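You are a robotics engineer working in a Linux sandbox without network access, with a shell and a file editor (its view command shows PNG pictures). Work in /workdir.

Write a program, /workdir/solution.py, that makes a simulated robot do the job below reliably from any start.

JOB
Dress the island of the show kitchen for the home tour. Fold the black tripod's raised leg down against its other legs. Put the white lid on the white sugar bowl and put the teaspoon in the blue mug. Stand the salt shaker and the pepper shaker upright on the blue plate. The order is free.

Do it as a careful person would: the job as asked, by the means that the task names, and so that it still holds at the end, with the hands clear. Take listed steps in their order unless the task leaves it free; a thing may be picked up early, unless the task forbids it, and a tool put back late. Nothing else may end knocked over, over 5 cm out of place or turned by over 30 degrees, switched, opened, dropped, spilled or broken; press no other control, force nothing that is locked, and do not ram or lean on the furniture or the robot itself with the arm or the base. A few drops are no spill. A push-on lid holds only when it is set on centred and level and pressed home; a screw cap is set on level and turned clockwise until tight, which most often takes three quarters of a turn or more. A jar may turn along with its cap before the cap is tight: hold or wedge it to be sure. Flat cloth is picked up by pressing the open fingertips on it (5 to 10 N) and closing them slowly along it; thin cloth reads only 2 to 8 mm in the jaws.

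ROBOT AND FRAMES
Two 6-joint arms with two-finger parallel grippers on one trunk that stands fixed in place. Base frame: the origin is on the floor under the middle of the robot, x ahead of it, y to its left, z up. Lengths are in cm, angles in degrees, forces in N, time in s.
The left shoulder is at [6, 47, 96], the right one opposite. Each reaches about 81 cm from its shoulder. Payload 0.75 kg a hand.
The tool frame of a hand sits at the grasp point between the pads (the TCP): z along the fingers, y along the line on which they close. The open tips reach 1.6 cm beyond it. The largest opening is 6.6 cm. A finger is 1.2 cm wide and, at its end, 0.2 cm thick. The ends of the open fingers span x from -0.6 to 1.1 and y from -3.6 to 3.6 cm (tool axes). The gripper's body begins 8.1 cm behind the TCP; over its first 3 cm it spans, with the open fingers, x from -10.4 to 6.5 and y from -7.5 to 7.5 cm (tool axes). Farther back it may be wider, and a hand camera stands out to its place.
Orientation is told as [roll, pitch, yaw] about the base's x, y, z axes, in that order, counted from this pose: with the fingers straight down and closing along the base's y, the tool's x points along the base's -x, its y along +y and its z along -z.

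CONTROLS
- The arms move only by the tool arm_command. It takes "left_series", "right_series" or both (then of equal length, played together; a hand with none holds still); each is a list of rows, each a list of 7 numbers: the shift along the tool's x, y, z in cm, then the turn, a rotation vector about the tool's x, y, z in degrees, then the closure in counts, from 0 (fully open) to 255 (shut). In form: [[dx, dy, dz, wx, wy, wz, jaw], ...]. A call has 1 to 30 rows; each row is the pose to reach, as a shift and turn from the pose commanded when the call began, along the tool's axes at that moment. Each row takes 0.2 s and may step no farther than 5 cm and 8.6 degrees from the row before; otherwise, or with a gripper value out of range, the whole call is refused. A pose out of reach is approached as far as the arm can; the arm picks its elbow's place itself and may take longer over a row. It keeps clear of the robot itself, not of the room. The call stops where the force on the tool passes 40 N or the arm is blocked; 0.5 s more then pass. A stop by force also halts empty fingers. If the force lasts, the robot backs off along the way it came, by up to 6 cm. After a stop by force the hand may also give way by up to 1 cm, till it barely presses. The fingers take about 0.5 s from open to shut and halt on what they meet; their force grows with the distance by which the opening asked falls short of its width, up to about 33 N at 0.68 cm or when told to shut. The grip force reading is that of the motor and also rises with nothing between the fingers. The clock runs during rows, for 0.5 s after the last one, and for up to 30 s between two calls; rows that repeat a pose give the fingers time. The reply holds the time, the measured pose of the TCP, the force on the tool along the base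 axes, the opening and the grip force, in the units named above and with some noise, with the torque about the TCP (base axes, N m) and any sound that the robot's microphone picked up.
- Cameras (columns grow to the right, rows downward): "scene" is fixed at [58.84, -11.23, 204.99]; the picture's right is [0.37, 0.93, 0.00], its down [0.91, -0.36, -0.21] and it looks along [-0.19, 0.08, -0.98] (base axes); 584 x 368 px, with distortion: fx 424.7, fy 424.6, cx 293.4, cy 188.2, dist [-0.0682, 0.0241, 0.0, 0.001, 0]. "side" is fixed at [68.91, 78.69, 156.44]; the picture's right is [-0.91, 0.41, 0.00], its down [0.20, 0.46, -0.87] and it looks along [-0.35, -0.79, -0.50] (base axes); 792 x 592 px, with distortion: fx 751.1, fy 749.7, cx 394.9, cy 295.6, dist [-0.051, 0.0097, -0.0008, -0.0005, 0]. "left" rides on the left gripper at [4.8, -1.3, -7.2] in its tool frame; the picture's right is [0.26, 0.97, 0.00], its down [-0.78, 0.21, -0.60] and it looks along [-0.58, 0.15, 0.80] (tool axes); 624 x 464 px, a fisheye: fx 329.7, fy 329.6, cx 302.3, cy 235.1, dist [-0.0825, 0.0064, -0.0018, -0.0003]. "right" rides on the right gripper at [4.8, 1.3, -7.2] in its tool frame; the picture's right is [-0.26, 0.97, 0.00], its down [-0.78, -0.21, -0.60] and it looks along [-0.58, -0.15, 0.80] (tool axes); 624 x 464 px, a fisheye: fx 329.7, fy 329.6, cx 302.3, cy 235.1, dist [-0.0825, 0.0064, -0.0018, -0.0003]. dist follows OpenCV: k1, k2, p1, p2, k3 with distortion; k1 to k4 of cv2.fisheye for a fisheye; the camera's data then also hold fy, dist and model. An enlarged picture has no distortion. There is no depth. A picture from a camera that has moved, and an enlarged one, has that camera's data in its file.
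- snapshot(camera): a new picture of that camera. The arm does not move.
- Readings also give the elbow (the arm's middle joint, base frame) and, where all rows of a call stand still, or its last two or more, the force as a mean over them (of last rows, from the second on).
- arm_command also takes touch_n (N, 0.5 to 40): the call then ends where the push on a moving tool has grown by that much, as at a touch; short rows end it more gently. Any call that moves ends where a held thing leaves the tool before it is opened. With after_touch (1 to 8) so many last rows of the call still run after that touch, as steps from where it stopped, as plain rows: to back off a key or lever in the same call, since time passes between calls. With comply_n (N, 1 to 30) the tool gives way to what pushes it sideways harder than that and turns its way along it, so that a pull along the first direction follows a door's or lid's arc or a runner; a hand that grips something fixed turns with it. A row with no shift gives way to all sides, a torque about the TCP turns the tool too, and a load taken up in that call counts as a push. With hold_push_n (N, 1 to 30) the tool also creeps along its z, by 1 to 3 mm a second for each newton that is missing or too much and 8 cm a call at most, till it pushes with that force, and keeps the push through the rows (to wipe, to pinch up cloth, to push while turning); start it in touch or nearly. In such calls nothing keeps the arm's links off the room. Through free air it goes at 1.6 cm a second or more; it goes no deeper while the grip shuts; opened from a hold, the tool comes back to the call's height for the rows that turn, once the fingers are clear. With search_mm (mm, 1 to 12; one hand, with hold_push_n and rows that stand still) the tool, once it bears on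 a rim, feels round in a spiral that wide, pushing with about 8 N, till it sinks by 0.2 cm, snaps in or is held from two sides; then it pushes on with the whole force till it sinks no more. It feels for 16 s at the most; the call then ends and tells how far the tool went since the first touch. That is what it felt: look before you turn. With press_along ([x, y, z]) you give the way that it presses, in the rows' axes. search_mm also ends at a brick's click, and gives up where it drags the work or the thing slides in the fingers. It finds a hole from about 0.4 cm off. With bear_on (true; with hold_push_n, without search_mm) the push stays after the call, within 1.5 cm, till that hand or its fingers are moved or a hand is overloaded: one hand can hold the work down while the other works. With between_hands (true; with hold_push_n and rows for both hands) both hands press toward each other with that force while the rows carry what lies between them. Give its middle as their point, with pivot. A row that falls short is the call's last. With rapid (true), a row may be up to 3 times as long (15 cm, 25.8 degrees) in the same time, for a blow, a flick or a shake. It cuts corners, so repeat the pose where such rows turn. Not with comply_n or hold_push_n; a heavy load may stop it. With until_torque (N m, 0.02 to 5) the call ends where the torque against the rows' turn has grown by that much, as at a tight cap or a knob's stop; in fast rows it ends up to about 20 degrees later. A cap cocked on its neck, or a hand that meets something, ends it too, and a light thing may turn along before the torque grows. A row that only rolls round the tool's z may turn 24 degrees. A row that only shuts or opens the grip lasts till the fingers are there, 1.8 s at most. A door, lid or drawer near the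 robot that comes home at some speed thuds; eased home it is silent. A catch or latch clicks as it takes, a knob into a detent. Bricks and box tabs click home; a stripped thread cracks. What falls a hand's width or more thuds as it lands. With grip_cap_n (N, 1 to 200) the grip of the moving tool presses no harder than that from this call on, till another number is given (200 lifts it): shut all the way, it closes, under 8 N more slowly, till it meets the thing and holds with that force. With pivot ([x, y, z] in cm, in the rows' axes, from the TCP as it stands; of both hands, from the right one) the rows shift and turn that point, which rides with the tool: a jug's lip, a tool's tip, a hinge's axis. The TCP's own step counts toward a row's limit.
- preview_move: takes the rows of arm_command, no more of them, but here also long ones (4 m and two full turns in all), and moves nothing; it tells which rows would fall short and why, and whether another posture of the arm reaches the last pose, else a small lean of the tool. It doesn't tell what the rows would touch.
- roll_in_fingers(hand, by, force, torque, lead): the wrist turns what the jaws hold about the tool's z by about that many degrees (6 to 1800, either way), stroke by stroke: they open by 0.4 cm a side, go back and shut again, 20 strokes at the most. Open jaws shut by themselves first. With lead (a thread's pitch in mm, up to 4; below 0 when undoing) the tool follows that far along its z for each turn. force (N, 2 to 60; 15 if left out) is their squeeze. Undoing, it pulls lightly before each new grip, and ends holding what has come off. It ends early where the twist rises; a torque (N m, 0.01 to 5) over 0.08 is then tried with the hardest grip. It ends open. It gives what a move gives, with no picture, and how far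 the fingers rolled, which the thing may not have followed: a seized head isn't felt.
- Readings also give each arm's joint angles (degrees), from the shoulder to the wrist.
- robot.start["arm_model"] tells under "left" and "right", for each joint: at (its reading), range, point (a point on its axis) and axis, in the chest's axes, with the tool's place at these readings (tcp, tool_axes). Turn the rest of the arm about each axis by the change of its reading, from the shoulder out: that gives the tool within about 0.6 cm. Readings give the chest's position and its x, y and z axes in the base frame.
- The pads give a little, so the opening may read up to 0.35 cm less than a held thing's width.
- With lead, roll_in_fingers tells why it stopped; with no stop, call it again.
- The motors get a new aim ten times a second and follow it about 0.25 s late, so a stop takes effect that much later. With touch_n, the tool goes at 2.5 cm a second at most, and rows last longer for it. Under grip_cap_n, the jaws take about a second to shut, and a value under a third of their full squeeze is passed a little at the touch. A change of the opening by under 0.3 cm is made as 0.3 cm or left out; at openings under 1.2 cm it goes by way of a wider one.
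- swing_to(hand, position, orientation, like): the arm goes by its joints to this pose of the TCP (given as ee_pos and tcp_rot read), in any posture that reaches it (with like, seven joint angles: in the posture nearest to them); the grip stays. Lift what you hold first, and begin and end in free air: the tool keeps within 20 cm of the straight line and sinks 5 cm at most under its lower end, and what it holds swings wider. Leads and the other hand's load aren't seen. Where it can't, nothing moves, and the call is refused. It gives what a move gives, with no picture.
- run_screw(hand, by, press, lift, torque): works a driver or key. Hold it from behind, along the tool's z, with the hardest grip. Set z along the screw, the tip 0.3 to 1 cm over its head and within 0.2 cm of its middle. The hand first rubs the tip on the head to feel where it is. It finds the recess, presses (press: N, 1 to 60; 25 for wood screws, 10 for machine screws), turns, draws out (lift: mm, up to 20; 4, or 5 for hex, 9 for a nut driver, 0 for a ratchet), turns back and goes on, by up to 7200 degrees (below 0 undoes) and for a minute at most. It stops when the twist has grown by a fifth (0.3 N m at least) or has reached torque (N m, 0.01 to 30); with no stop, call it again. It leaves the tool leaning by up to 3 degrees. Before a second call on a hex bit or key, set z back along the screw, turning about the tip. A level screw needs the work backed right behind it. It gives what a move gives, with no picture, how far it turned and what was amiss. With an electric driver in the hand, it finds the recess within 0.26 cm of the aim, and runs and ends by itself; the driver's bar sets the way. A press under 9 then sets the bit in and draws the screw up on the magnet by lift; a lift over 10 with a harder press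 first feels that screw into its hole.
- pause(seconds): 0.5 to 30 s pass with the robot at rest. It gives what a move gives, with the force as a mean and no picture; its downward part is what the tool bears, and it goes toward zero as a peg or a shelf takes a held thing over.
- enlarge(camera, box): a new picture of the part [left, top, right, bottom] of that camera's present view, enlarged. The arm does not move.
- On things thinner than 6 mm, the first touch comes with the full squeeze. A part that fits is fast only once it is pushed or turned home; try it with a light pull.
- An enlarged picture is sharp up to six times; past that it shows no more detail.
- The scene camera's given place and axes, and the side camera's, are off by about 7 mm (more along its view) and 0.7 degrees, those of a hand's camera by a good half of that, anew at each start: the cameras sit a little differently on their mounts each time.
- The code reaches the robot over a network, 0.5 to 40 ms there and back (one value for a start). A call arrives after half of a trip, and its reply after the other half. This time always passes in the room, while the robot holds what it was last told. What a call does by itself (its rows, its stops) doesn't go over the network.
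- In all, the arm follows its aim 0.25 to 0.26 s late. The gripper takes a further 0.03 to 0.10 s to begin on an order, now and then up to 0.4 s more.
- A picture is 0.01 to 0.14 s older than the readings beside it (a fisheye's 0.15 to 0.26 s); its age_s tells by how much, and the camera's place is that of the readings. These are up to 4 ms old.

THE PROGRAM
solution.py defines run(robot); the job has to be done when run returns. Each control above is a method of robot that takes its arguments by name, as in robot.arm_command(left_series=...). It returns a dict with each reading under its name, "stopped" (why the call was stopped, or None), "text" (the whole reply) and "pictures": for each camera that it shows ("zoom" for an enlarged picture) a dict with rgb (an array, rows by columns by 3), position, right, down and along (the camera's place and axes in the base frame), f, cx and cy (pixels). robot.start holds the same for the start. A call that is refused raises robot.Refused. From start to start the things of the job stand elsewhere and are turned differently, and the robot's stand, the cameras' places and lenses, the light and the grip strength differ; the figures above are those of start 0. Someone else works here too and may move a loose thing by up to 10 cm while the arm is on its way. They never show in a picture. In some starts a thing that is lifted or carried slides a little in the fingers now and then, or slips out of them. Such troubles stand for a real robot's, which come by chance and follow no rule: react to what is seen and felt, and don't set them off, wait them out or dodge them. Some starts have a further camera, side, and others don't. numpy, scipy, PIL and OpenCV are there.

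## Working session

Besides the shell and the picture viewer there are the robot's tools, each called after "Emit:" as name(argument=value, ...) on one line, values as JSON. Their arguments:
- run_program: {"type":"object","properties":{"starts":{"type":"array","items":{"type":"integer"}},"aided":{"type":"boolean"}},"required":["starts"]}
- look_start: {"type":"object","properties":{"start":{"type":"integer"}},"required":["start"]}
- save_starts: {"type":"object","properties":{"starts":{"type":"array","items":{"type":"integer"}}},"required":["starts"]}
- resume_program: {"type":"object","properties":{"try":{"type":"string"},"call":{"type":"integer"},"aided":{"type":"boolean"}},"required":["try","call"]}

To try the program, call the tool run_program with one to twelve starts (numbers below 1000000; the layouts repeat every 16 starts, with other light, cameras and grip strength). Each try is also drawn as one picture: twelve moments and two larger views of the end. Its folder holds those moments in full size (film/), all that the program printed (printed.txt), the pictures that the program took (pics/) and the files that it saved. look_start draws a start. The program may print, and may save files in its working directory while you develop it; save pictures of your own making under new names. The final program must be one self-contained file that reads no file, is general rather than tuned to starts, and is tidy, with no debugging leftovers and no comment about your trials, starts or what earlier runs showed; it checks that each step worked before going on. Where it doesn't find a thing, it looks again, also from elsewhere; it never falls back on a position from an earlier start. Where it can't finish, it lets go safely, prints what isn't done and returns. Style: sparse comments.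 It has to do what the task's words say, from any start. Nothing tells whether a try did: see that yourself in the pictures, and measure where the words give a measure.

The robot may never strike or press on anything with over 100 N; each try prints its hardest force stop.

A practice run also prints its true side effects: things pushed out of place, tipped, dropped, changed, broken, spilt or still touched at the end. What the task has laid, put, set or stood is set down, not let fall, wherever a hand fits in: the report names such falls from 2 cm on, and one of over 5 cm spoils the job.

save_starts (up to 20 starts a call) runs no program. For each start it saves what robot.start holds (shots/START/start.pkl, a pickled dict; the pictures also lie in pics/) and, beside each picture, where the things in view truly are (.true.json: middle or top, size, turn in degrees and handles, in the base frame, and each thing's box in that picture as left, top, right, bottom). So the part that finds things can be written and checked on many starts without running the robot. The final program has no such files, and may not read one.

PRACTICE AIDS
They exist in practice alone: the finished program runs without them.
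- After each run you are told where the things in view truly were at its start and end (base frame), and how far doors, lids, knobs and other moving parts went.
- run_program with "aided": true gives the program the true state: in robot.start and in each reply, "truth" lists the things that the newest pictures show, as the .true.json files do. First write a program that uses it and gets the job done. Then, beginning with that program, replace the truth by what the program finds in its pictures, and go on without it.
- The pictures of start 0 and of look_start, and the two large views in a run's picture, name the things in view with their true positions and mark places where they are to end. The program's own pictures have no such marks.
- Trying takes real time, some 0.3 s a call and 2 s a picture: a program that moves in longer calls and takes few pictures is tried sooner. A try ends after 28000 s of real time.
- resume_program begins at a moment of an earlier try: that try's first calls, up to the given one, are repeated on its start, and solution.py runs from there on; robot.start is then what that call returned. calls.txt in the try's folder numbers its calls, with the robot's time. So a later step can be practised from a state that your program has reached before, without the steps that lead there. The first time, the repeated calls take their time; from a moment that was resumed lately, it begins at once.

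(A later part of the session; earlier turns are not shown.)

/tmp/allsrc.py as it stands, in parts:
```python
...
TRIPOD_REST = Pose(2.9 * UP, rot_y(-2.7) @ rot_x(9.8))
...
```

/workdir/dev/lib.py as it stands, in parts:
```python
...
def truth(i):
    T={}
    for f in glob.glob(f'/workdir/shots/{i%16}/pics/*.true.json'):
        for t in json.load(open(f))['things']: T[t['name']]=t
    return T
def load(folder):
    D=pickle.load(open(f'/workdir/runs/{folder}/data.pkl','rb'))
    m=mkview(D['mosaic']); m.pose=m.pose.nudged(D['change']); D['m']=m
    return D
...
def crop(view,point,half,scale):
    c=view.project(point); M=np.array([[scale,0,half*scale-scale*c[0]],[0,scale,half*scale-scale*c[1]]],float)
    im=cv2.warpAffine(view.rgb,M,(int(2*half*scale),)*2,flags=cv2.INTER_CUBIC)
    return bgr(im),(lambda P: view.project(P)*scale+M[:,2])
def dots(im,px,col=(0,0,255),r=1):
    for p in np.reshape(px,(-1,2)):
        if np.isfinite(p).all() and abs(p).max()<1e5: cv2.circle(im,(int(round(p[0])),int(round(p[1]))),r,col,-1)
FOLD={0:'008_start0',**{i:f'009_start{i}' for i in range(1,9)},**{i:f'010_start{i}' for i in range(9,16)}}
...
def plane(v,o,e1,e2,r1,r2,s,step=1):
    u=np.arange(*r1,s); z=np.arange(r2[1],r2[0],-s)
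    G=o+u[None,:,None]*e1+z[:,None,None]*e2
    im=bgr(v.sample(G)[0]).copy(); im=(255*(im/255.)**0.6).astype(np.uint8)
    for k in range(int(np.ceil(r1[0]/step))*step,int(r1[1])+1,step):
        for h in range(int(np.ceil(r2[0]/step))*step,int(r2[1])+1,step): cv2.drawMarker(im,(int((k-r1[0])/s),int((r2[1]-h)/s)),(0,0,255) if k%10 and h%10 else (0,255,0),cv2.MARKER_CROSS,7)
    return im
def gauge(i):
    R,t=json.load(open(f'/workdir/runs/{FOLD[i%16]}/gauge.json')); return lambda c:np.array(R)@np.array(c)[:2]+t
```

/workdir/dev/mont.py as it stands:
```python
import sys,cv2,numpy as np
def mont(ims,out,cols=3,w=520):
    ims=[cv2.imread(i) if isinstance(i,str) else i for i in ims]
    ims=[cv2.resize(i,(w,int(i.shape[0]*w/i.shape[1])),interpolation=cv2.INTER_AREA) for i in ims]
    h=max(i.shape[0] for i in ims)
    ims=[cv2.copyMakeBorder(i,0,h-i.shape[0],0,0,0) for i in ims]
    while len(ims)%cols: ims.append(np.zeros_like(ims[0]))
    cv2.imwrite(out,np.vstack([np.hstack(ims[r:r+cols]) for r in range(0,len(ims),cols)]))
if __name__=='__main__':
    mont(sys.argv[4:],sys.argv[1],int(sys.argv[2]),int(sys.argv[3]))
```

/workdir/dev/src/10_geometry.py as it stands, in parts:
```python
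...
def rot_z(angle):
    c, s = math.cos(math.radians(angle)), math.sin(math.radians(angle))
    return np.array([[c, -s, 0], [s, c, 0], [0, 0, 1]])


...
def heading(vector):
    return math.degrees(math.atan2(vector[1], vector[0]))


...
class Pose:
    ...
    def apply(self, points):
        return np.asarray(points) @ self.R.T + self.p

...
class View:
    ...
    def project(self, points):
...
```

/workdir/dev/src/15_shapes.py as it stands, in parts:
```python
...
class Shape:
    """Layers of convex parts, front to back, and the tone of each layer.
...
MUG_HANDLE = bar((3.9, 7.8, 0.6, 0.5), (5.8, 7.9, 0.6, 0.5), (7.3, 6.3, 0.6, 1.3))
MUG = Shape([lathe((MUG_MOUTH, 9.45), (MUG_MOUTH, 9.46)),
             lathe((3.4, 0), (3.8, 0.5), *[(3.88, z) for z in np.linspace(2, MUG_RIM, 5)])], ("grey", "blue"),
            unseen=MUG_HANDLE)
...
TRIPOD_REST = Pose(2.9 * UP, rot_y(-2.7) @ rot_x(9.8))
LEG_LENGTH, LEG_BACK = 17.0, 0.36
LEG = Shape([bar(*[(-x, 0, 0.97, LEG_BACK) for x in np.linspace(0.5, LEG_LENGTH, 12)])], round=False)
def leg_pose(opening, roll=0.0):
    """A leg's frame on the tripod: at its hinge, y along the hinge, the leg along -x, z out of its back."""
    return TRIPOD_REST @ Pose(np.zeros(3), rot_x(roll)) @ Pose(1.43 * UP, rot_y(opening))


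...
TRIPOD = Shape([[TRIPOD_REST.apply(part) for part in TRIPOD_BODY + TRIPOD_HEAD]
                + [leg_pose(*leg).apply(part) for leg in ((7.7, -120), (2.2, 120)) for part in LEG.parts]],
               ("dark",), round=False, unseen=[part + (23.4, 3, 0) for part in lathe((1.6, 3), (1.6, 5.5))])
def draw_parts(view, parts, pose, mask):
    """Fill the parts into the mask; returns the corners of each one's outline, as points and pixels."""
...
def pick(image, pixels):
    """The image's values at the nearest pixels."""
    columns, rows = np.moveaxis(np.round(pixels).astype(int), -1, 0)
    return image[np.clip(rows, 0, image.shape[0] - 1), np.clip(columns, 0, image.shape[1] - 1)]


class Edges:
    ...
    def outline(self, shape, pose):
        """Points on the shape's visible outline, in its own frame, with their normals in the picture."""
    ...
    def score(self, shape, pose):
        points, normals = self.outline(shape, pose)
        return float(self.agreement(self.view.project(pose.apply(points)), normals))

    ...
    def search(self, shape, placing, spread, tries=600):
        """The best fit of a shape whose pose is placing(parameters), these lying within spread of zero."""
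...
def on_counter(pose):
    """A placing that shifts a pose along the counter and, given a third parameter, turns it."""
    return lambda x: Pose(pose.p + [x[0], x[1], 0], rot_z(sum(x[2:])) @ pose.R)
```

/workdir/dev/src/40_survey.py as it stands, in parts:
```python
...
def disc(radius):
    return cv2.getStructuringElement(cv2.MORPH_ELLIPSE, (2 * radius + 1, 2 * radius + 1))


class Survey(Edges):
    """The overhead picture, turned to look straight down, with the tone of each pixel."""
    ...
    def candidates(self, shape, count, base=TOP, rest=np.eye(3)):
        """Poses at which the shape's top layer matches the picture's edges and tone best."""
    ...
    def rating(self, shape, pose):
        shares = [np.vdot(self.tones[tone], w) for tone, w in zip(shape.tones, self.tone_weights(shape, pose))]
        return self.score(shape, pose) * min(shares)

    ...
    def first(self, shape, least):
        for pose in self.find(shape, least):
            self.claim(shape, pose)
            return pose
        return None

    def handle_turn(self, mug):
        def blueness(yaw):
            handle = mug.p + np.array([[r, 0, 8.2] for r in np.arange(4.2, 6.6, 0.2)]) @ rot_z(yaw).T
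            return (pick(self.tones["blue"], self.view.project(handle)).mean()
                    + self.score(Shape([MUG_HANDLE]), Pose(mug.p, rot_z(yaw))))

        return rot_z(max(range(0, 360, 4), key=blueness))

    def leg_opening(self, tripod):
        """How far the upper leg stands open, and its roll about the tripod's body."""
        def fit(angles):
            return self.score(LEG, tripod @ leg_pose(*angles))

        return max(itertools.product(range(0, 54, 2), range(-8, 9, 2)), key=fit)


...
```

```bash
cd /workdir && cat dev/src/30_route.py dev/src/40_survey.py
```

```text
# ---------------------------------------------------------------- keeping clear

# Cross-sections of a finger: tool z, lowest and highest x, inner and outer y beyond half the gap.
FINGER = np.array([[1.6, -0.25, 0.85, 0.0, 0.25], [0.0, -0.9, 1.25, 0.1, 0.8], [-2.0, -1.6, 1.7, 0.25, 1.75],
                   [-4.0, -2.35, 2.6, 0.4, 2.5], [-5.5, -2.75, 2.75, 0.5, 2.65], [-7.0, -2.1, 2.1, 0.5, 2.65]])


def box_points(*ranges, spacing=1.5):
    axes = [np.linspace(low, high, math.ceil((high - low) / spacing) + 1) for low, high in ranges]
    points = np.array(list(itertools.product(*axes)))
    return points[(points[..., None] == np.array(ranges)).any((1, 2))]


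HAND_PARTS = [box_points((-2.2, 2.2), (-7.6, 7.6), (-10, -7), spacing=2.2),
              box_points((-3.4, 3.4), (-2.6, 2.6), (-22, -10), spacing=2.6),
              box_points((-11, -5), (-2.5, 2.5), (-14, -9), spacing=2.5),
              box_points((4.2, 6.4), (-2.3, 2.3), (-8.8, -7.0), spacing=2.3)]


def finger_parts(gap):
    depths = np.r_[1.6, 0.8, np.arange(0, -7.1, -1)]
    sections = list(zip(depths, *(np.interp(-depths, -FINGER[:, 0], FINGER[:, k]) for k in range(1, 5))))
    parts = []
    for side in (-1, 1):
        rings = [[[x, side * (gap / 2 + y), z] for x in (x0, x1) for y in (y0, y1)] for z, x0, x1, y0, y1 in sections]
        parts += [np.array(a + b) for a, b in zip(rings, rings[1:])]
    return parts


def hand_points(gap):
    return np.unique(np.concatenate(HAND_PARTS + finger_parts(gap)), axis=0)


class Obstacles:
    """Upright posts (x, y, radius, top) on a level floor."""

    def __init__(self, posts=(), floor=TOP):
        self.posts, self.floor = np.reshape(posts, (-1, 4)), floor

    def __add__(self, other):
        return Obstacles(np.r_[self.posts, other.posts], max(self.floor, other.floor))

    @classmethod
    def around(cls, shape, pose):
        parts = [pose.apply(part) for layer in shape.layers for part in layer] + list(map(pose.apply, shape.unseen))
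        middles = [(part.min(0) + part.max(0))[:2] / 2 for part in parts]
        return cls([[*c, norm(part[:, :2] - c).max(), part[:, 2].max()] for c, part in zip(middles, parts)])

    def gaps(self, points):
        """How far each point is beside, and above, each post."""
        return cdist(points[:, :2], self.posts[:, :2]) - self.posts[:, 2], points[:, 2:] - self.posts[:, 3]

    def clearance(self, points, floor=True):
        beside, above = self.gaps(points)
        apart = np.hypot(np.maximum(beside, 0), np.maximum(above, 0)) + np.minimum(np.maximum(beside, above), 0)
        return apart.min(initial=points[:, 2].min() - self.floor if floor else np.inf)

    def rise_needed(self, points, margin):
        beside, above = self.gaps(points)
        return (margin - above)[beside < margin].max(initial=max(self.floor + margin - points[:, 2].min(), 0))


def swept_points(arm, q, outline):
    """The outline that rides with the tool, and the underside of the forearm."""
    _, joints, axes = arm.chain(q)
    forearm = np.linspace(joints[2], joints[3], 9)[:, None] + 2.5 * np.outer((-1, 0, 1), axes[2]) - 3.5 * UP
    return np.r_[arm.true_pose(q).apply(outline), forearm.reshape(-1, 3)]


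def joint_path(arm, start, end):
    count = math.ceil(max(np.abs(end - start).max() / 6, norm(arm.true_pose(end).p - arm.true_pose(start).p) / 2, 1))
    return list(np.linspace(start, end, count + 1)[1:])


def straight_path(arm, start, end):
    a, b = arm.true_pose(start), arm.true_pose(end)
    count = math.ceil(max(norm(b.p - a.p) / 1.5, norm(to_rotvec(b.R @ a.R.T)) / 4, 1))
    path = [arm.joints_for(a.towards(b, (k + 1) / count)) for k in range(count - 1)] + [end]
    smooth = all(q is not None for q in path) and np.abs(np.diff([start] + path, axis=0)).max() < 25
    return path if smooth else None


def raised(arm, q, rise):
    """Joints that hold the tool this much higher, drawn in or tipped up where needed."""
    if rise < 0.05:
        return q
    pose = arm.true_pose(q)
    out = unit((pose.p - arm.shoulder) * [1, 1, 0])
    for tip, back in itertools.product((0, 5, 10, 20, 35, -10), (0, 1, 2, 4, 7)):
        higher = arm.joints_for(pose.nudged(np.r_[UP * rise - back * out, tip * np.cross(out, UP)]))
        if higher is not None and higher[2] > min(q[2], STRETCHED) - 8 and np.abs(higher - q).max() < 90:
            return higher
    return None


def route(arm, start, end, obstacles, outline, margin=1.8, level=False):
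    """A way between two joint vectors that rises only as far as it must; with level, in a straight line."""
    way = (straight_path if level else joint_path)(arm, start, end)
    if way is None:
        return None
    way = [start] + way
    clouds = [swept_points(arm, q, outline) for q in way]
    ends = [min(margin, obstacles.clearance(clouds[k])) for k in (0, -1)]
    travel = np.r_[0, np.cumsum(norm(np.diff(clouds, axis=0)).max(1))]
    margins = np.minimum(margin, np.minimum(ends[0] + 0.4 * travel, ends[1] + 0.4 * (travel[-1] - travel)))
    for extra in (-0.1, 0.8, 2.0):
        rises = np.array([obstacles.rise_needed(cloud, m + extra) for cloud, m in zip(clouds, margins)])
        rises = (ndimage.maximum_filter1d(rises, 3) - 0.8 * np.abs(travel - travel[:, None])).max(1)
        stops = [start] + [raised(arm, q, rise) for q, rise in zip(way, rises)] + [end]
        if any(q is None for q in stops):
            return None
        path = [q for a, b in zip(stops, stops[1:]) for q in straight_path(arm, a, b) or joint_path(arm, a, b)]
        if min(obstacles.clearance(swept_points(arm, q, outline)) for q in path) > min(*ends, 0.7 * margin) - 0.2:
            return path
    return None


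# ---------------------------------------------------------------- finding things from above

COUNTER_COLOUR = np.array([1.14, 0.96, 0.9])


def ramp(value, low, high):
    return np.clip((value - low) / (high - low), 0, 1)


def disc(radius):
    return cv2.getStructuringElement(cv2.MORPH_ELLIPSE, (2 * radius + 1, 2 * radius + 1))


class Survey(Edges):
    """The overhead picture, turned to look straight down, with the tone of each pixel."""

    def __init__(self, mosaic):
        grid, view = Grid(0.1), copy.copy(mosaic)
        view.rgb, seen = mosaic.sample(grid.points(TOP))
        view.pose = Pose(mosaic.pose.p, np.array([[0.0, 1, 0], [1, 0, 0], [0, 0, -1]]))
        view.focal = np.full(2, (view.pose.p[2] - TOP) / grid.step)
        view.centre = (view.pose.p[:2] - grid.low)[::-1] / grid.step
        super().__init__(view)
        colours = blur(view.rgb, 1.0)
        middle = np.median(colours[240:500, 350:1250][seen[240:500, 350:1250]], 0)
        red, green, blue = np.moveaxis(np.log((colours + 4) / (middle + 4) * COUNTER_COLOUR, dtype=np.float32), -1, 0)
        plain = 1 - ramp(np.hypot(red - blue, 2 * green - red - blue), 0.13, 0.26)
        dark = 1 - ramp(green, -0.7, -0.2)
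        small = plain - cv2.morphologyEx(blur(plain, 2), cv2.MORPH_OPEN, disc(26))
        contrast = blur(norm(self.slopes), 3)
        self.tones = {"grey": plain * seen, "white": plain * ramp(green, 0.05, 0.35), "dark": dark * seen,
                      "blue": ramp(blue - red, 0.25, 0.5), "steel": np.maximum(small, 0) * (1 - dark)}
        self.tones["chrome"] = self.tones["steel"] * ramp(contrast, 0.03, 0.09)
        self.spectra = {}

    def correlate(self, name, image, kernel):
        """The image's correlation with a kernel that is centred on pixel zero, at half the size."""
        if name not in self.spectra:
            self.spectra[name] = fft.fft2(sum(image[i::2, j::2] for i in (0, 1) for j in (0, 1)) / 4)
        return fft.ifft2(self.spectra[name] * np.conj(fft.fft2(kernel))).real

    def candidates(self, shape, count, base=TOP, rest=np.eye(3)):
        """Poses at which the shape's top layer matches the picture's edges and tone best."""
        top = replace(shape, layers=shape.layers[:1])
        height = base + (np.concatenate(top.parts) @ rest[2]).mean()
        middle = np.array([56.0, 2.0, base])
        centre = self.view.project([*middle[:2], height])
        size = np.array(self.hidden.shape) // 2
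        best, turns = np.zeros(size), np.zeros(size)
        for yaw in [0] if shape.round else range(0, 360, 4):
            pose = Pose(middle, rot_z(yaw) @ rest)
            points, normals = self.outline(top, pose)
            columns, rows = np.round((self.view.project(pose.apply(points)) - centre) / 2).astype(int).T
            lines = np.zeros(size, np.complex64)
            np.add.at(lines, (rows, columns), np.square(normals @ [1, 1j]) / len(points))
            area = np.roll(self.tone_weights(top, pose)[0][::2, ::2], -np.round(centre[::-1] / 2).astype(int), (0, 1))
            tone = np.maximum(self.correlate(shape.tones[0], self.tones[shape.tones[0]], 4 * area), 0)
            match = (self.correlate("edges", self.directions, lines) + 0.3) * tone
            turns, best = np.where(match > best, yaw, turns), np.maximum(best, match)
        peaks = np.argwhere((best == ndimage.maximum_filter(best, 11)) & (best > 0.02))
        peaks = peaks[np.argsort(-best[tuple(peaks.T)])[:count]]
        rays = np.c_[(2 * peaks[:, ::-1] + 0.5 - self.view.centre) / self.view.focal, np.ones(len(peaks))]
        places = meet_plane(self.view.pose.p, rays @ self.view.pose.R.T, height)
        return [Pose(np.r_[place[:2], base], rot_z(turns[tuple(peak)]) @ rest) for place, peak in zip(places, peaks)]

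    def tone_weights(self, shape, pose):
        """For each layer, weights that average over it; what surrounds a small thing counts against it."""
        covered, weights = np.zeros_like(self.hidden), []
        for layer in shape.layers:
            before = covered.copy()
            draw_parts(self.view, layer, pose, covered)
            weights.append((covered - before) / np.float32(cv2.countNonZero(covered - before) + 1))
        if shape.tones[0] in ("steel", "chrome"):
            band = cv2.dilate(covered, disc(6)) - cv2.dilate(covered, disc(2))
            weights[0] -= band / np.float32(cv2.countNonZero(band) + 1)
        return weights

    def rating(self, shape, pose):
        shares = [np.vdot(self.tones[tone], w) for tone, w in zip(shape.tones, self.tone_weights(shape, pose))]
        return self.score(shape, pose) * min(shares)

    def find(self, shape, least, count=5, **placement):
        """The poses at which the shape is rated above least, best first."""
        rated = []
        for pose in self.candidates(shape, count, **placement):
            x, _ = self.search(shape, on_counter(pose), [0.6, 0.6] if shape.round else [0.6, 0.6, 4], tries=150)
            rated.append((self.rating(shape, on_counter(pose)(x)), on_counter(pose)(x)))
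        found = []
        for rating, pose in sorted(rated, key=lambda entry: -entry[0]):
            if rating > least and all(norm(pose.p - other.p) > 3.5 for other in found):
                found.append(pose)
        return found

    def claim(self, shape, pose):
        """Keep what has been recognised from being taken for a small steel thing as well."""
        covered = np.zeros_like(self.hidden)
        draw_parts(self.view, shape.parts, pose, covered)
        for tone in ("steel", "chrome"):
            self.tones[tone] = self.tones[tone] * (1 - cv2.dilate(covered, disc(2)))
            self.spectra.pop(tone, None)

    def first(self, shape, least):
        for pose in self.find(shape, least):
            self.claim(shape, pose)
            return pose
        return None

    def handle_turn(self, mug):
        def blueness(yaw):
            handle = mug.p + np.array([[r, 0, 8.2] for r in np.arange(4.2, 6.6, 0.2)]) @ rot_z(yaw).T
            return (pick(self.tones["blue"], self.view.project(handle)).mean()
                    + self.score(Shape([MUG_HANDLE]), Pose(mug.p, rot_z(yaw))))

        return rot_z(max(range(0, 360, 4), key=blueness))

    def leg_opening(self, tripod):
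        """How far the upper leg stands open, and its roll about the tripod's body."""
        def fit(angles):
            return self.score(LEG, tripod @ leg_pose(*angles))

        return max(itertools.product(range(0, 54, 2), range(-8, 9, 2)), key=fit)


@dataclass
class Things:
    """Where everything is; None or missing where it has not been found."""
    tripod: Pose = None
    leg: tuple = None
    lid: Pose = None
    bowl: Pose = None
    covered: bool = False
    mug: Pose = None
    spoon: Pose = None
    plate: Pose = None
    shakers: list = field(default_factory=list)

    def on_plate(self, shaker):
        return self.plate is not None and norm((shaker.p - self.plate.p)[:2]) < PLATE_FLAT - SHAKER_RADIUS + 0.4

    def obstacles(self, *without):
        things = [(TRIPOD, self.tripod), (LID, self.lid), (COVERED_BOWL if self.covered else BOWL, self.bowl),
                  (MUG, self.mug), (SPOON, self.spoon), (PLATE, self.plate), *[(SHAKER, s) for s in self.shakers]]
        if self.tripod and self.leg:
            things.append((LEG, self.tripod @ leg_pose(*self.leg)))
        return sum((Obstacles.around(shape, pose) for shape, pose in things
                    if pose and all(pose is not other for other in without)), Obstacles())


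def find_things(survey):
    things = Things(tripod=survey.first(TRIPOD, 0.35), mug=survey.first(MUG, 0.15), bowl=survey.first(BOWL, 0.45))
    if things.tripod:
        things.leg = survey.leg_opening(things.tripod)
        survey.claim(LEG, things.tripod @ leg_pose(*things.leg))
    if things.mug:
        things.mug = Pose(things.mug.p, survey.handle_turn(things.mug))
    if things.bowl:
        things.lid = survey.first(LID, 0.55)
    else:
        things.bowl = survey.first(COVERED_BOWL, 0.5)
        things.covered = things.bowl is not None
    things.plate = next(iter(survey.find(PLATE, 0.4, count=2)), None)
    things.spoon = survey.first(SPOON, 0.38)
    for cap in survey.find(CAP, 0.14, count=8)[:2]:
        if things.on_plate(cap):
            top = cap.p + 8.1 * UP
            cap = Pose(meet_plane(survey.view.pose.p, top - survey.view.pose.p, top[2] + PLATE_FLOOR) - 8.1 * UP)
        things.shakers.append(cap)
    return things
```

```bash
cd /workdir && cat dev/lib.py dev/t_calib.py dev/t_close.py
```

```text
"""dev helper: load the sources as one module and rebuild saved data"""
import glob,pickle,json,sys,types
sys.path.insert(0,'/workdir/dev')
src=''.join(open(f).read() for f in sorted(glob.glob('/workdir/dev/src/[0-9]*.py')))
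open('/tmp/allsrc.py','w').write(src)
sys.path.insert(0,'/tmp')
from allsrc import *
import allsrc
from mont import mont
np.set_printoptions(precision=2,suppress=True,linewidth=170)
def mkview(d):
    v=View.__new__(View); v.__dict__.update(d); v.pose=Pose(*d['pose']); return v
def truth(i):
    T={}
    for f in glob.glob(f'/workdir/shots/{i%16}/pics/*.true.json'):
        for t in json.load(open(f))['things']: T[t['name']]=t
    return T
def load(folder):
    D=pickle.load(open(f'/workdir/runs/{folder}/data.pkl','rb'))
    m=mkview(D['mosaic']); m.pose=m.pose.nudged(D['change']); D['m']=m
    return D
def bgr(x): return np.ascontiguousarray(x[...,::-1])
def crop(view,point,half,scale):
    c=view.project(point); M=np.array([[scale,0,half*scale-scale*c[0]],[0,scale,half*scale-scale*c[1]]],float)
    im=cv2.warpAffine(view.rgb,M,(int(2*half*scale),)*2,flags=cv2.INTER_CUBIC)
    return bgr(im),(lambda P: view.project(P)*scale+M[:,2])
def dots(im,px,col=(0,0,255),r=1):
    for p in np.reshape(px,(-1,2)):
        if np.isfinite(p).all() and abs(p).max()<1e5: cv2.circle(im,(int(round(p[0])),int(round(p[1]))),r,col,-1)
FOLD={0:'008_start0',**{i:f'009_start{i}' for i in range(1,9)},**{i:f'010_start{i}' for i in range(9,16)}}
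def circle(c,r,z,n=48):
    a=np.linspace(0,2*np.pi,n,endpoint=False); return np.c_[c[0]+r*np.cos(a),c[1]+r*np.sin(a),np.full(n,z)]
def mugaxis(T):
    t=T['mug']; a=np.radians(t['yaw']); return np.array(t['centre'][:2])-1.85*np.array([np.cos(a),np.sin(a)])
class Fake:
    def __init__(s,start): s.start=start
def arms_of(D):
    arms=[Arm(Fake(D['start']),s) for s in ('left','right')]
    for a,c in zip(arms,D['cal']): a.calibration=c
    return arms
def plane(v,o,e1,e2,r1,r2,s,step=1):
    u=np.arange(*r1,s); z=np.arange(r2[1],r2[0],-s)
    G=o+u[None,:,None]*e1+z[:,None,None]*e2
    im=bgr(v.sample(G)[0]).copy(); im=(255*(im/255.)**0.6).astype(np.uint8)
    for k in range(int(np.ceil(r1[0]/step))*step,int(r1[1])+1,step):
        for h in range(int(np.ceil(r2[0]/step))*step,int(r2[1])+1,step): cv2.drawMarker(im,(int((k-r1[0])/s),int((r2[1]-h)/s)),(0,0,255) if k%10 and h%10 else (0,255,0),cv2.MARKER_CROSS,7)
    return im
def gauge(i):
    R,t=json.load(open(f'/workdir/runs/{FOLD[i%16]}/gauge.json')); return lambda c:np.array(R)@np.array(c)[:2]+t

import pickle,time
CALIBRATION_VIEWS = [(42, 25, 114, 0, 0, 0), (35, 35, 115, 30, 50, 0), (50, 35, 114, 75, 50, 0), (35, 20, 114, 90, 40, -165),
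                     (35, 35, 115, 45, 50, -150), (55, 20, 115, 0, 50, 150), (35, 35, 115, -45, 40, 150), (40, 5, 114, -30, 50, 0)]
def run(robot):
    arms=[Arm(robot,s) for s in ('left','right')]; out=open('log.txt','w'); D={'pics':[]}
    slab=Obstacles(floor=109); outline=np.r_[HAND_BODY,finger_points(FULL_GAP)]
    def parked(a): return a.joints_for(Pose(np.array([23,a.outward*64,118.]),hand_axes(a.outward*45,0)))
    for a in arms: a.swing(parked(a))
    t=time.time(); mosaic=overhead_mosaic(robot); grain=GrainMap(mosaic); print('mosaic',time.time()-t,file=out)
    for a in arms:
        for x,y,z,az,tilt,roll in CALIBRATION_VIEWS:
            p=np.array([x,y*a.outward,z],float); o=a.outward
            q=a.joints_for(Pose(p,hand_axes(heading(p-a.shoulder)-o*az,tilt,o*roll)))
            path=None if q is None else route(a,a.read,q,slab,outline)
            if path is None: print('no',x,y,q,file=out); continue
            a.follow(path); t=time.time(); n=len(a.sightings); c0=a.calibration.copy()
            v=a.look(grain,rough=True); D['pics'].append((a.side,a.read,v))
            print(a.side,len(path),np.round(q-a.read,2),len(a.sightings)-n,np.round(a.true_pose(a.read,c0).p-a.pose.p,2),np.round(a.sight_errors(a.calibration).std(),2),round(time.time()-t,1),file=out)
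        a.follow(route(a,a.read,parked(a),slab,outline))
    D['raw']=[list(a.sightings) for a in arms]
    t=time.time(); ch=calibrate_overhead(arms,mosaic.pose); print(np.round(ch,2),time.time()-t,file=out)
    for a in arms: print(np.round(a.calibration,2),a.sight_errors(a.calibration).std(),file=out)
    D.update(mosaic=mosaic.__dict__|{'pose':(mosaic.pose.p,mosaic.pose.R)},change=ch,cal=[a.calibration for a in arms],start={k:v for k,v in robot.start.items()})
    D['pics']=[(s,r,v.__dict__|{'pose':(v.pose.p,v.pose.R)}) for s,r,v in D['pics']]
    pickle.dump(D,open('data.pkl','wb'))

import pickle,time,json,glob
CALIBRATION_VIEWS = [(42, 25, 114, 0, 0, 0), (35, 35, 115, 30, 50, 0), (50, 35, 114, 75, 50, 0), (35, 20, 114, 90, 40, -165),
                     (35, 35, 115, 45, 50, -150), (55, 20, 115, 0, 50, 150), (35, 35, 115, -45, 40, 150), (40, 5, 114, -30, 50, 0)]
def run(robot):
    arms=[Arm(robot,s) for s in ('left','right')]; out=open('log.txt','w'); D={'pics':[]}
    slab=Obstacles(floor=109); outline=np.r_[HAND_BODY,finger_points(FULL_GAP)]
    def parked(a): return a.joints_for(Pose(np.array([23,a.outward*64,118.]),hand_axes(a.outward*45,0)))
    for a in arms: a.swing(parked(a))
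    mosaic=overhead_mosaic(robot); grain=GrainMap(mosaic)
    for a in arms:
        for x,y,z,az,tilt,roll in CALIBRATION_VIEWS:
            p=np.array([x,y*a.outward,z],float); o=a.outward
            q=a.joints_for(Pose(p,hand_axes(heading(p-a.shoulder)-o*az,tilt,o*roll)))
            path=None if q is None else route(a,a.read,q,slab,outline)
            if path is None: continue
            a.follow(path); a.look(grain,rough=True)
        a.follow(route(a,a.read,parked(a),slab,outline))
    D['raw']=[list(a.sightings) for a in arms]
    ch=calibrate_overhead(arms,mosaic.pose)
    D.update(mosaic=mosaic.__dict__|{'pose':(mosaic.pose.p,mosaic.pose.R)},change=ch,start={k:v for k,v in robot.start.items()})
    mosaic.pose=mosaic.pose.nudged(ch); grain=GrainMap(mosaic)
    P={'lid':(54.9+.4,-22.1+.5,3.9,95.1),'bowl':(71.6+.4,-26.6+.6,4.5,98),'mug':(54.7+.4,-38.7+.5,4,101),'pepper':(46.9,7.2,2.1,100.3),'salt':(47.9,26.7,2.1,100.3),'plate':(66.3,12,10,93.5),'bread':(73.4,-43.5,10,94)}
    obst=Obstacles(posts=list(P.values())+[(57.5,-43.5,2,100),(76,-7,5,101.5)],rods=[(np.array([49.9,-10.4,95.8]),np.array([37.5,-14,108]),1.8),(np.array([32,-11,93]),np.array([76,-7,95]),3.5)])
    jobs=[('right','lid',(55.3,-21.6,93.3),5.5),('right','bowl',(72,-26,95),8),('right','spoon',(43,-32.2,92.2),5),('right','mug',(55.1,-38.2,96),8),('right','leg',(43,-12,100),8),
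          ('left','salt',(47.9,26.7,96),5),('left','pepper',(46.9,7.2,96),5),('left','leg',(43,-10,98),9),('left','head',(72,-7,97),10)]
    for side,name,c,back in jobs:
        a=arms[side=='right']; c=np.array(c,float)
        for tilts in ((75,70,65,60,55),(45,35)):
            best=None
            for tilt,daz,up in itertools.product(tilts,(0,15,-15,30,-30,45,-45),(0,1,2,4,6)):
                R=hand_axes(heading(c-a.shoulder)+daz,tilt); q=a.joints_for(Pose(c-R[:,2]*back+UP*up,R))
                if q is None or q[2]<50 or arm_clearance(a,q,obst,outline)<1.2: continue
                cost=-tilt+abs(daz)*.2+up*3
                if best is None or cost<best[0]: best=(cost,q)
            path=best and route(a,a.read,best[1],obst,outline)
            if not path: print('no',name,tilts,file=out); continue
            a.follow(path); n=len(a.sightings); c0=a.calibration.copy(); v=a.look(grain)
            print(name,np.round(a.read),np.round(best[1]-a.read,2),len(a.sightings)-n,np.round(a.true_pose(a.read,c0).p-a.pose.p,2),file=out,flush=True)
            px=v.project(c); w=min(150,329*9/norm(c-v.pose.p))
            box=[max(0,px[0]-w),max(0,px[1]-w*.75),min(623,px[0]+w),min(463,px[1]+w*.75)]
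            pic=robot.enlarge(camera=side,box=[float(b) for b in box])['pictures']['zoom']; z=View(pic)
            nominal=a.chain(a.read)[0]@a.mount
            z.pose=v.pose@nominal.inverse()@z.pose
            D['pics']+=[(name,side,a.read,a.pose.p,a.pose.R,u.__dict__|{'pose':(u.pose.p,u.pose.R)}) for u in (v,z)]
        if name in('leg','head') and (side,name)!=('left','leg'): a.follow(route(a,a.read,parked(a),obst,outline))
    D['cal']=[a.calibration for a in arms]
    pickle.dump(D,open('data.pkl','wb'))
```

View /workdir/start0/pics/000_side.png

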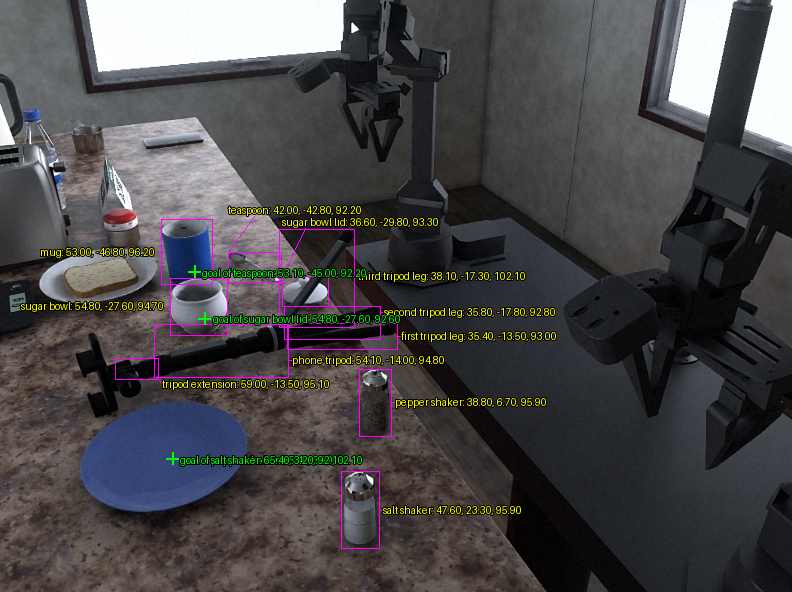

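```bash
cd /workdir && cat > /tmp/a.py <<'E'
import sys; sys.path.insert(0,'/workdir/dev')
from lib import *
T=truth(0)
for k,v in T.items(): print(k,{a:b for a,b in v.items() if a not in('name','box')})
th=pickle.load(open('dev/things.pkl','rb'))
print(type(th))
E
python /tmp/a.py; cat dev/mont.py; cat dev/design.py; cat runs/011_start4/printed.txt | head -40
```

```text
third tripod leg {'centre': [38.1, -17.3, 102.1], 'handles': [[35.4, -18.1, 104.5]], 'moves': 'turns', 'axis': [-0.12, 0.98, 0.17], 'pivot': [44.9, -15.4, 95.8], 'now': 45.0, 'shut_open': [0.0, 52.0]}
sugar bowl lid {'centre': [36.6, -29.8, 93.3], 'size': [7.8, 7.8, 3.6], 'yaw': 167.0, 'tilt': 0, 'foot_top_z': [91.5, 95.1], 'handles': [[36.6, -29.8, 94.7]]}
sugar bowl {'centre': [54.8, -27.6, 94.7], 'size': [8.9, 8.9, 6.5], 'yaw': 173.0, 'tilt': 0, 'foot_top_z': [91.5, 98.0]}
teaspoon {'centre': [42.0, -42.8, 92.2], 'size': [14.0, 2.9, 1.4], 'yaw': -65.0, 'tilt': 0, 'foot_top_z': [91.5, 92.9], 'handles': [[41.2, -41.1, 92.2]]}
mug blue {'top': [53.1, -45.0, 92.2], 'size': [5.1, 5.1], 'yaw': -94.0}
pepper shaker {'centre': [38.8, 6.7, 95.9], 'size': [4.2, 4.2, 8.8], 'yaw': -53.0, 'tilt': 0, 'foot_top_z': [91.5, 100.3]}
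side plate {'top': [65.4, 3.2, 92.1], 'size': [11.7, 11.7], 'yaw': 18.0}
salt shaker {'centre': [47.6, 23.3, 95.9], 'size': [4.2, 4.2, 8.8], 'yaw': -103.0, 'tilt': 0, 'foot_top_z': [91.5, 100.3]}
second tripod leg {'centre': [35.8, -17.8, 92.8], 'handles': [[32.1, -18.3, 92.6]], 'moves': 'turns', 'axis': [0.02, -0.53, 0.85], 'pivot': [45.1, -16.3, 93.5], 'now': 2.2, 'shut_open': [0.0, 52.0]}
first tripod leg {'centre': [35.4, -13.5, 93.0], 'handles': [[31.7, -13.4, 92.6]], 'moves': 'turns', 'axis': [0.09, -0.3, -0.95], 'pivot': [44.8, -13.7, 93.9], 'now': 7.7, 'shut_open': [0.0, 52.0]}
phone tripod {'centre': [54.1, -14.0, 94.8], 'size': [3.9, 3.9, 19.2], 'yaw': 97.0, 'tilt': 87, 'foot_top_z': [92.4, 97.3]}
tripod extension {'centre': [59.0, -13.5, 95.1], 'handles': [[64.8, -12.8, 95.4]], 'moves': 'slides', 'axis': [0.99, 0.11, 0.05], 'now': 0.0, 'shut_open': [0.0, 15.0]}
mug {'centre': [53.0, -46.8, 96.2], 'size': [11.6, 7.8, 9.5], 'yaw': -94.0, 'tilt': 0, 'foot_top_z': [91.5, 101.0], 'handles': [[52.6, -52.1, 97.0]]}
<class 'dict'>
import sys,cv2,numpy as np
def mont(ims,out,cols=3,w=520):
    ims=[cv2.imread(i) if isinstance(i,str) else i for i in ims]
    ims=[cv2.resize(i,(w,int(i.shape[0]*w/i.shape[1])),interpolation=cv2.INTER_AREA) for i in ims]
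    h=max(i.shape[0] for i in ims)
    ims=[cv2.copyMakeBorder(i,0,h-i.shape[0],0,0,0) for i in ims]
    while len(ims)%cols: ims.append(np.zeros_like(ims[0]))
    cv2.imwrite(out,np.vstack([np.hstack(ims[r:r+cols]) for r in range(0,len(ims),cols)]))
if __name__=='__main__':
    mont(sys.argv[4:],sys.argv[1],int(sys.argv[2]),int(sys.argv[3]))
import sys,pickle; sys.path.insert(0,'/workdir')
from solution import *
np.set_printoptions(precision=2,suppress=True,linewidth=160)
class Rb: start=pickle.load(open('shots/12/start.pkl','rb'))
a=Arm(Rb,'right'); v=View(Rb.start['pictures']['right']); rng=np.random.default_rng(0); n=18
G=Grid(2.5,(32,-40),(85,30)).points(TOP).reshape(-1,3); given=View(Rb.start['pictures']['scene']).pose
def info(q):
    cam=a.camera_pose(q,np.zeros(n)); vv=v.placed(cam); px=vv.project(G); ok=vv.shows(px,15)&(norm((G-cam.p)[:,:2])<min(40,3.0*(cam.p[2]-TOP)))&(px[:,1]<140+300*(abs(px[:,0]-310)<80))
    if ok.sum()<60: return None
    P=G[rng.choice(np.flatnonzero(ok),60,replace=False)]; a.sightings=[(q,unit((P-cam.p)@cam.R),P)]
    def f(x):
        pose=given.nudged(x[n:]); return a.sight_errors(x[:n],lambda p:meet_plane(pose.p,(p-given.p)@given.R@pose.R.T,TOP))[:-n]
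    J=np.stack([(f(e*1e-3)-f(e*0))/1e-3 for e in np.eye(n+6)],1); return J.T@J/2
work=[a.joints_for(Pose(np.array(p,float),hand_axes(heading(np.array(p)-a.shoulder)+az,t,r))) for p,az,t,r in[((40,-25,93),0,0,0),((40,-25,93),60,30,180-30),((45,-12,95),0,55,0),((68,-15,100),0,60,0),((50,-35,104),0,50,0),((35,-5,97),0,0,0)]]
Js=[]
for q in work:
    if q is None: continue
    p0=a.true_pose(q,np.zeros(n)).p; ray=(p0-given.p)@given.R
    def f(x):
        pose=given.nudged(x[n:]); d=a.true_pose(q,x[:n]).p-meet_plane(pose.p,ray@pose.R.T,p0[2]); return d
    Js.append(np.stack([(f(e*1e-3)-f(e*0))/1e-3 for e in np.eye(n+6)],1))
Js=np.concatenate(Js); H0=np.diag(1/np.r_[CALIBRATION_PRIOR,.5,.5,1,.5,.5,.5]**2)
C=[]
while len(C)<1500:
    c=(rng.integers(7,12)*5,rng.integers(0,8)*5,int(rng.choice([113,115])),rng.integers(-6,7)*15,rng.integers(0,6)*10,rng.integers(-5,7)*30)
    p=np.array([c[0],-c[1],c[2]],float); pose=Pose(p,hand_axes(heading(p-a.shoulder)+c[3],c[4],-c[5])); q=a.joints_for(pose)
    if q is None or q[2]<62 or q[4]>116 or q[4]<25 or abs(q[3])>100 or abs(q[5])>160: continue
    pts=pose.apply([[-11,0,-9],[6.5,0,-7],[0,7.5,-7],[0,-7.5,-7],[0,3.6,1.6],[0,-3.6,1.6],[0,0,-20]])
    if pts[:,2].min()<111.2 or pts[:,0].max()>58 or pts[:,1].max()>5: continue
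    H=info(q)
    if H is not None: C.append((c,H,q))
def cost(H): return np.sqrt(np.diag(Js@np.linalg.inv(H)@Js.T))
for N in(5,7,9):
    sel=list(range(N))
    for it in range(3):
        for k in range(N):
            H=H0+sum(C[i][1] for j,i in enumerate(sel) if j!=k); sel[k]=int(np.argmin([(cost(H+c[1])**2).sum() for c in C]))
    print(N,cost(H0+sum(C[i][1] for i in sel)).reshape(-1,3).max(0)*10,'mm')
    for i in sel: print('  ',tuple(map(int,C[i][0])),C[i][2].round())
```

```bash
cd /workdir && python - <<'E'
import re
p='dev/src/40_survey.py'; s=open(p).read()
s=s.replace('''if shape.tones[0] in ("steel", "chrome"):''','''if shape.tones[0] in ("steel", "chrome", "dark"):''')
s=s.replace("what surrounds a small thing counts against it","what surrounds a slim thing counts against it")
s=s.replace('''        def blueness(yaw):
            handle = mug.p + np.array([[r, 0, 8.2] for r in np.arange(4.2, 6.6, 0.2)]) @ rot_z(yaw).T
            return (pick(self.tones["blue"], self.view.project(handle)).mean()
                    + self.score(Shape([MUG_HANDLE]), Pose(mug.p, rot_z(yaw))))

        return rot_z(max(range(0, 360, 4), key=blueness))
''','''        body = np.zeros_like(self.hidden)
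        draw_parts(self.view, MUG.parts, mug, body)
        beyond = (self.tones["blue"] - 0.4) * (1 - cv2.dilate(body, disc(2)))

        def blueness(yaw):
            handle = np.zeros_like(body)
            draw_parts(self.view, MUG_HANDLE, Pose(mug.p, rot_z(yaw)), handle)
            return beyond[handle > 0].sum()

        return rot_z(max(range(0, 360, 4), key=blueness))
''')
open(p,'w').write(s)
p='dev/src/15_shapes.py'; s=open(p).read()
s=s.replace("LEG_LENGTH, LEG_BACK = 17.0, 0.36","LEG_LENGTH, LEG_BACK = 17.4, 0.36")
open(p,'w').write(s)
E
cat > /tmp/a.py <<'E'
import sys,time; sys.path.insert(0,'/workdir/dev')
from lib import *
ims=[]
for i in range(int(sys.argv[1]),16,2):
    D=load(FOLD[i]); S=Survey(D['m']); T=truth(i); g=gauge(i)
    out=[]
    for pose in S.candidates(TRIPOD,5):
        x,_=S.search(TRIPOD,on_counter(pose),[.6,.6,4],tries=150); P=on_counter(pose)(x)
        out.append((round(float(S.rating(TRIPOD,P)),2),round(heading(P.R[:,0]))))
    tp=S.first(TRIPOD,.2); mug=S.first(MUG,.15); R=S.handle_turn(mug)
    piv=g(T['third tripod leg']['pivot']); mine=(tp@leg_pose(45)).p
    ax=T['third tripod leg']['axis']
    print(i,out,(mine[:2]-piv).round(2),'mug',round((heading(R[:,0])-T['mug']['yaw']+180)%360-180),S.leg_opening(tp),T['third tripod leg']['now'],ax,(tp@leg_pose(45)).R[:,1],flush=True)
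    im,pr=crop(S.view,tp.apply([-6,0,8]),130,2)
    dots(im,pr((tp@leg_pose(45)).apply(S.outline(LEG,tp@leg_pose(45))[0][::3])))
    cv2.imwrite(f'/tmp/leg{i}.png',(255*(im/255.)**.6).astype(np.uint8))
E
python /tmp/a.py 0 > /tmp/o0 & sleep 1; python /tmp/a.py 1 > /tmp/o1; wait; cat /tmp/o0 /tmp/o1; python dev/mont.py dev/m.png 4 400 /tmp/leg{0..15}.png
```

```text
0 [(0.28, 6), (0.15, 5), (0.14, 7), (0.09, -173), (0.1, -173)] [0.06 0.13] mug 2 (40, 2) 45.0 [-0.12, 0.98, 0.17] [-0.12  0.98  0.17]
2 [(0.23, 7), (0.12, -172), (0.12, -172), (0.08, 90), (0.06, -178)] [-0.1   0.04] mug -1 (46, 0) 45.0 [-0.12, 0.98, 0.17] [-0.13  0.98  0.17]
4 [(0.23, 8), (0.07, 85), (0.06, 86), (0.1, 88), (0.05, 85)] [ 0.2  -0.18] mug 0 (42, 0) 45.0 [-0.12, 0.98, 0.17] [-0.14  0.98  0.17]
6 [(0.22, 7), (0.09, -176), (0.03, 87), (0.03, 87), (0.08, -175)] [-0.92 -0.28] mug -1 (48, -2) 45.0 [-0.12, 0.98, 0.17] [-0.13  0.98  0.17]
8 [(0.32, 7), (0.08, -175), (0.06, 86), (0.07, 87), (0.04, -177)] [ 0.3  -0.12] mug 1 (30, 8) 45.0 [-0.12, 0.98, 0.17] [-0.14  0.98  0.17]
10 [(0.25, 7), (0.1, -172), (0.09, -172), (0.1, -174), (0.09, -173)] [0.01 0.04] mug -2 (42, 2) 45.0 [-0.12, 0.98, 0.17] [-0.13  0.98  0.17]
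1 [(0.28, 7), (0.1, -173), (0.1, -174), (0.1, -174), (0.12, -174)] [-0.1  -0.16] mug 0 (44, 0) 45.0 [-0.12, 0.98, 0.17] [-0.13  0.98  0.17]
3 [(0.23, 6), (0.08, -174), (0.09, -176), (0.08, 90), (0.06, 86)] [0.03 0.03] mug -1 (52, -2) 45.0 [-0.12, 0.98, 0.17] [-0.11  0.98  0.17]
5 [(0.25, 6), (0.1, -176), (0.09, -172), (0.09, -173), (0.09, -173)] [0.05 0.12] mug 1 (40, 2) 45.0 [-0.12, 0.98, 0.17] [-0.12  0.98  0.17]Traceback (most recent call last):
  File "/tmp/a.py", line 11, in <module>
    piv=g(T['third tripod leg']['pivot']); mine=(tp@leg_pose(45)).p
                                                 ~~^~~~~~~~~~~~~
TypeError: unsupported operand type(s) for @: 'NoneType' and 'Pose'
Traceback (most recent call last):
  File "/tmp/a.py", line 13, in <module>
    print(i,out,(mine[:2]-piv).round(2),'mug',round((heading(R[:,0])-T['mug']['yaw']+180)%360-180),S.leg_opening(tp),T['third tripod leg']['now'],ax,(tp@leg_pose(45)).R[:,1],flush=True)
                                                                     ~^^^^^^^
KeyError: 'mug'
[ WARN:0@0.067] global loadsave.cpp:275 findDecoder imread_('/tmp/leg7.png'): can't open/read file: check file path/integrity
[ WARN:0@0.075] global loadsave.cpp:275 findDecoder imread_('/tmp/leg9.png'): can't open/read file: check file path/integrity
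[ WARN:0@0.083] global loadsave.cpp:275 findDecoder imread_('/tmp/leg11.png'): can't open/read file: check file path/integrity
[ WARN:0@0.083] global loadsave.cpp:275 findDecoder imread_('/tmp/leg12.png'): can't open/read file: check file path/integrity
[ WARN:0@0.083] global loadsave.cpp:275 findDecoder imread_('/tmp/leg13.png'): can't open/read file: check file path/integrity
[ WARN:0@0.083] global loadsave.cpp:275 findDecoder imread_('/tmp/leg14.png'): can't open/read file: check file path/integrity
[ WARN:0@0.083] global loadsave.cpp:275 findDecoder imread_('/tmp/leg15.png'): can't open/read file: check file path/integrity
Traceback (most recent call last):
  File "/workdir/dev/mont.py", line 10, in <module>
    mont(sys.argv[4:],sys.argv[1],int(sys.argv[2]),int(sys.argv[3]))
    ~~~~^^^^^^^^^^^^^^^^^^^^^^^^^^^^^^^^^^^^^^^^^^^^^^^^^^^^^^^^^^^^
  File "/workdir/dev/mont.py", line 4, in mont
    ims=[cv2.resize(i,(w,int(i.shape[0]*w/i.shape[1])),interpolation=cv2.INTER_AREA) for i in ims]
                             ^^^^^^^
AttributeError: 'NoneType' object has no attribute 'shape'
```

View /workdir/dev/m.png

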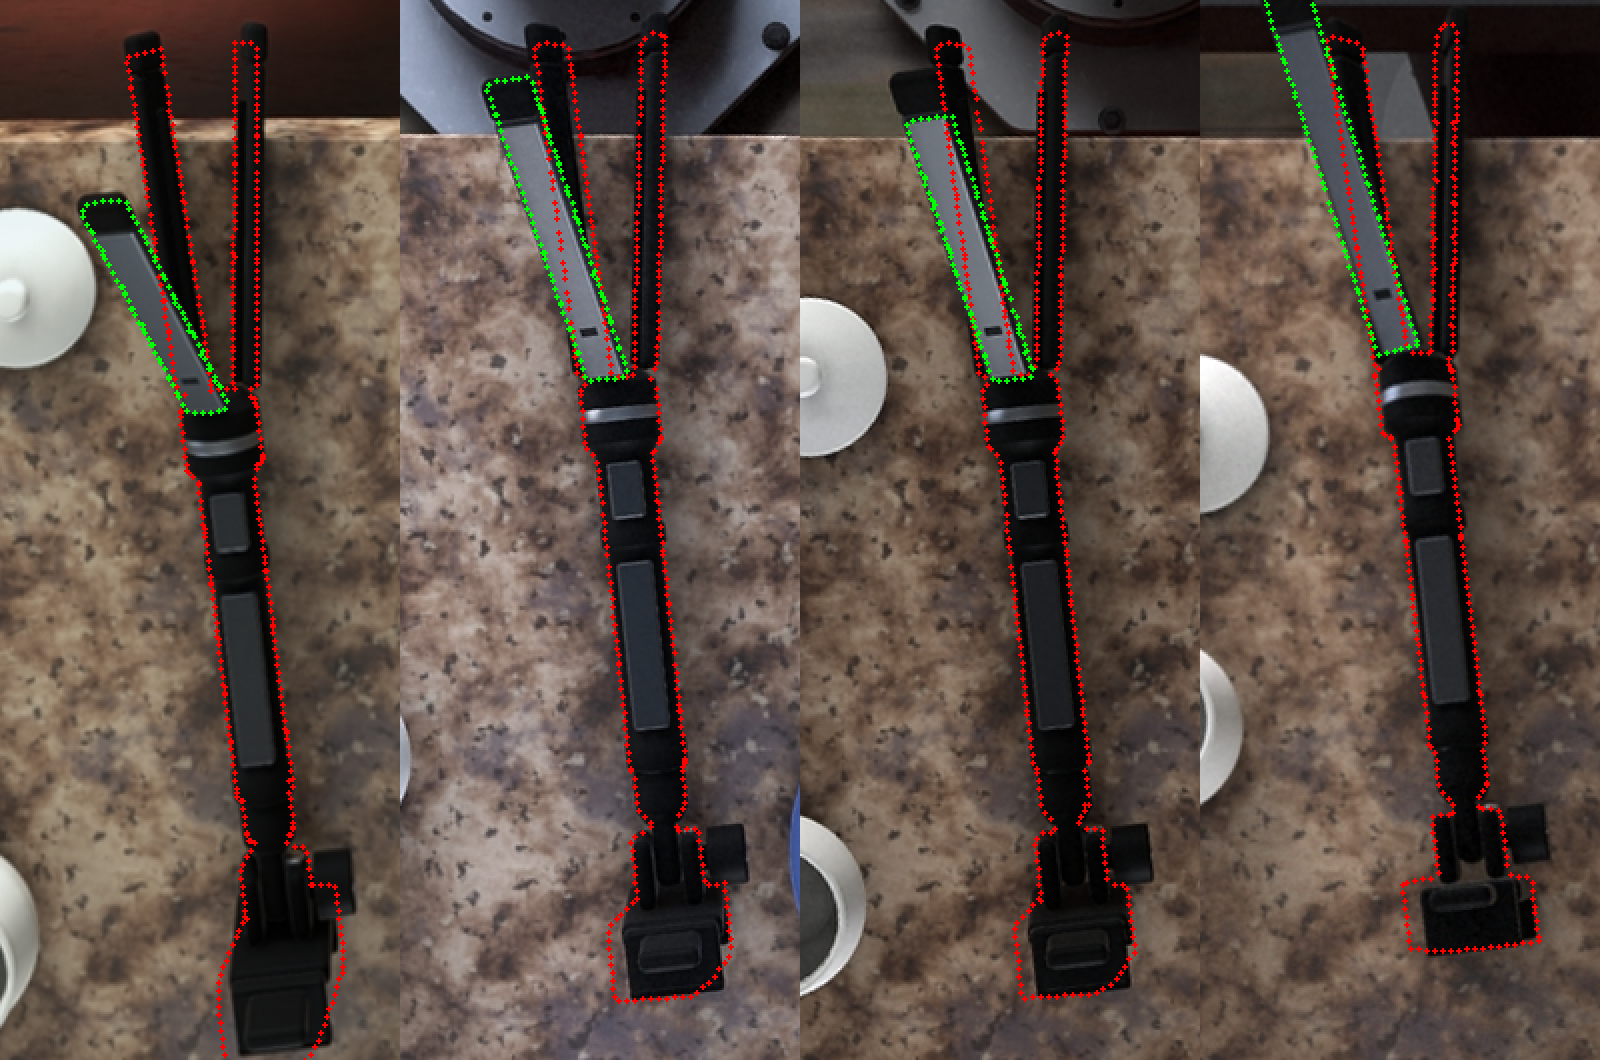

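```bash
cd /workdir && cat > /tmp/a.py <<'E'
import sys,time; sys.path.insert(0,'/workdir/dev')
from lib import *
ims=[]
for i in (0,2,3,8):
    D=load(FOLD[i]); m=D['m']; T=truth(i); g=gauge(i)
    piv=g(T['third tripod leg']['pivot'])
    th=pickle.load(open('dev/things.pkl','rb'))[i]
    tp=th.tripod
    mine=(tp@leg_pose(45)).p; print(mine[:2]-piv)
    B=tp@TRIPOD_REST
    a=plane(m,B.apply([0,0,1.4]),B.R[:,0],B.R[:,1],(-3,30),(-3,4),0.025)
    L=tp@leg_pose(45)
    b=plane(m,L.apply([0,0,.36]),L.R[:,0],L.R[:,1],(-20,13),(-2,2),0.025)
    ims+=[a,b]
cv2.imwrite('dev/m.png',np.vstack(ims))
E
python /tmp/a.py
```

```text
[0.06 0.14]
[-0.16  0.04]
[0.12 0.05]
[ 0.21 -0.12]
```

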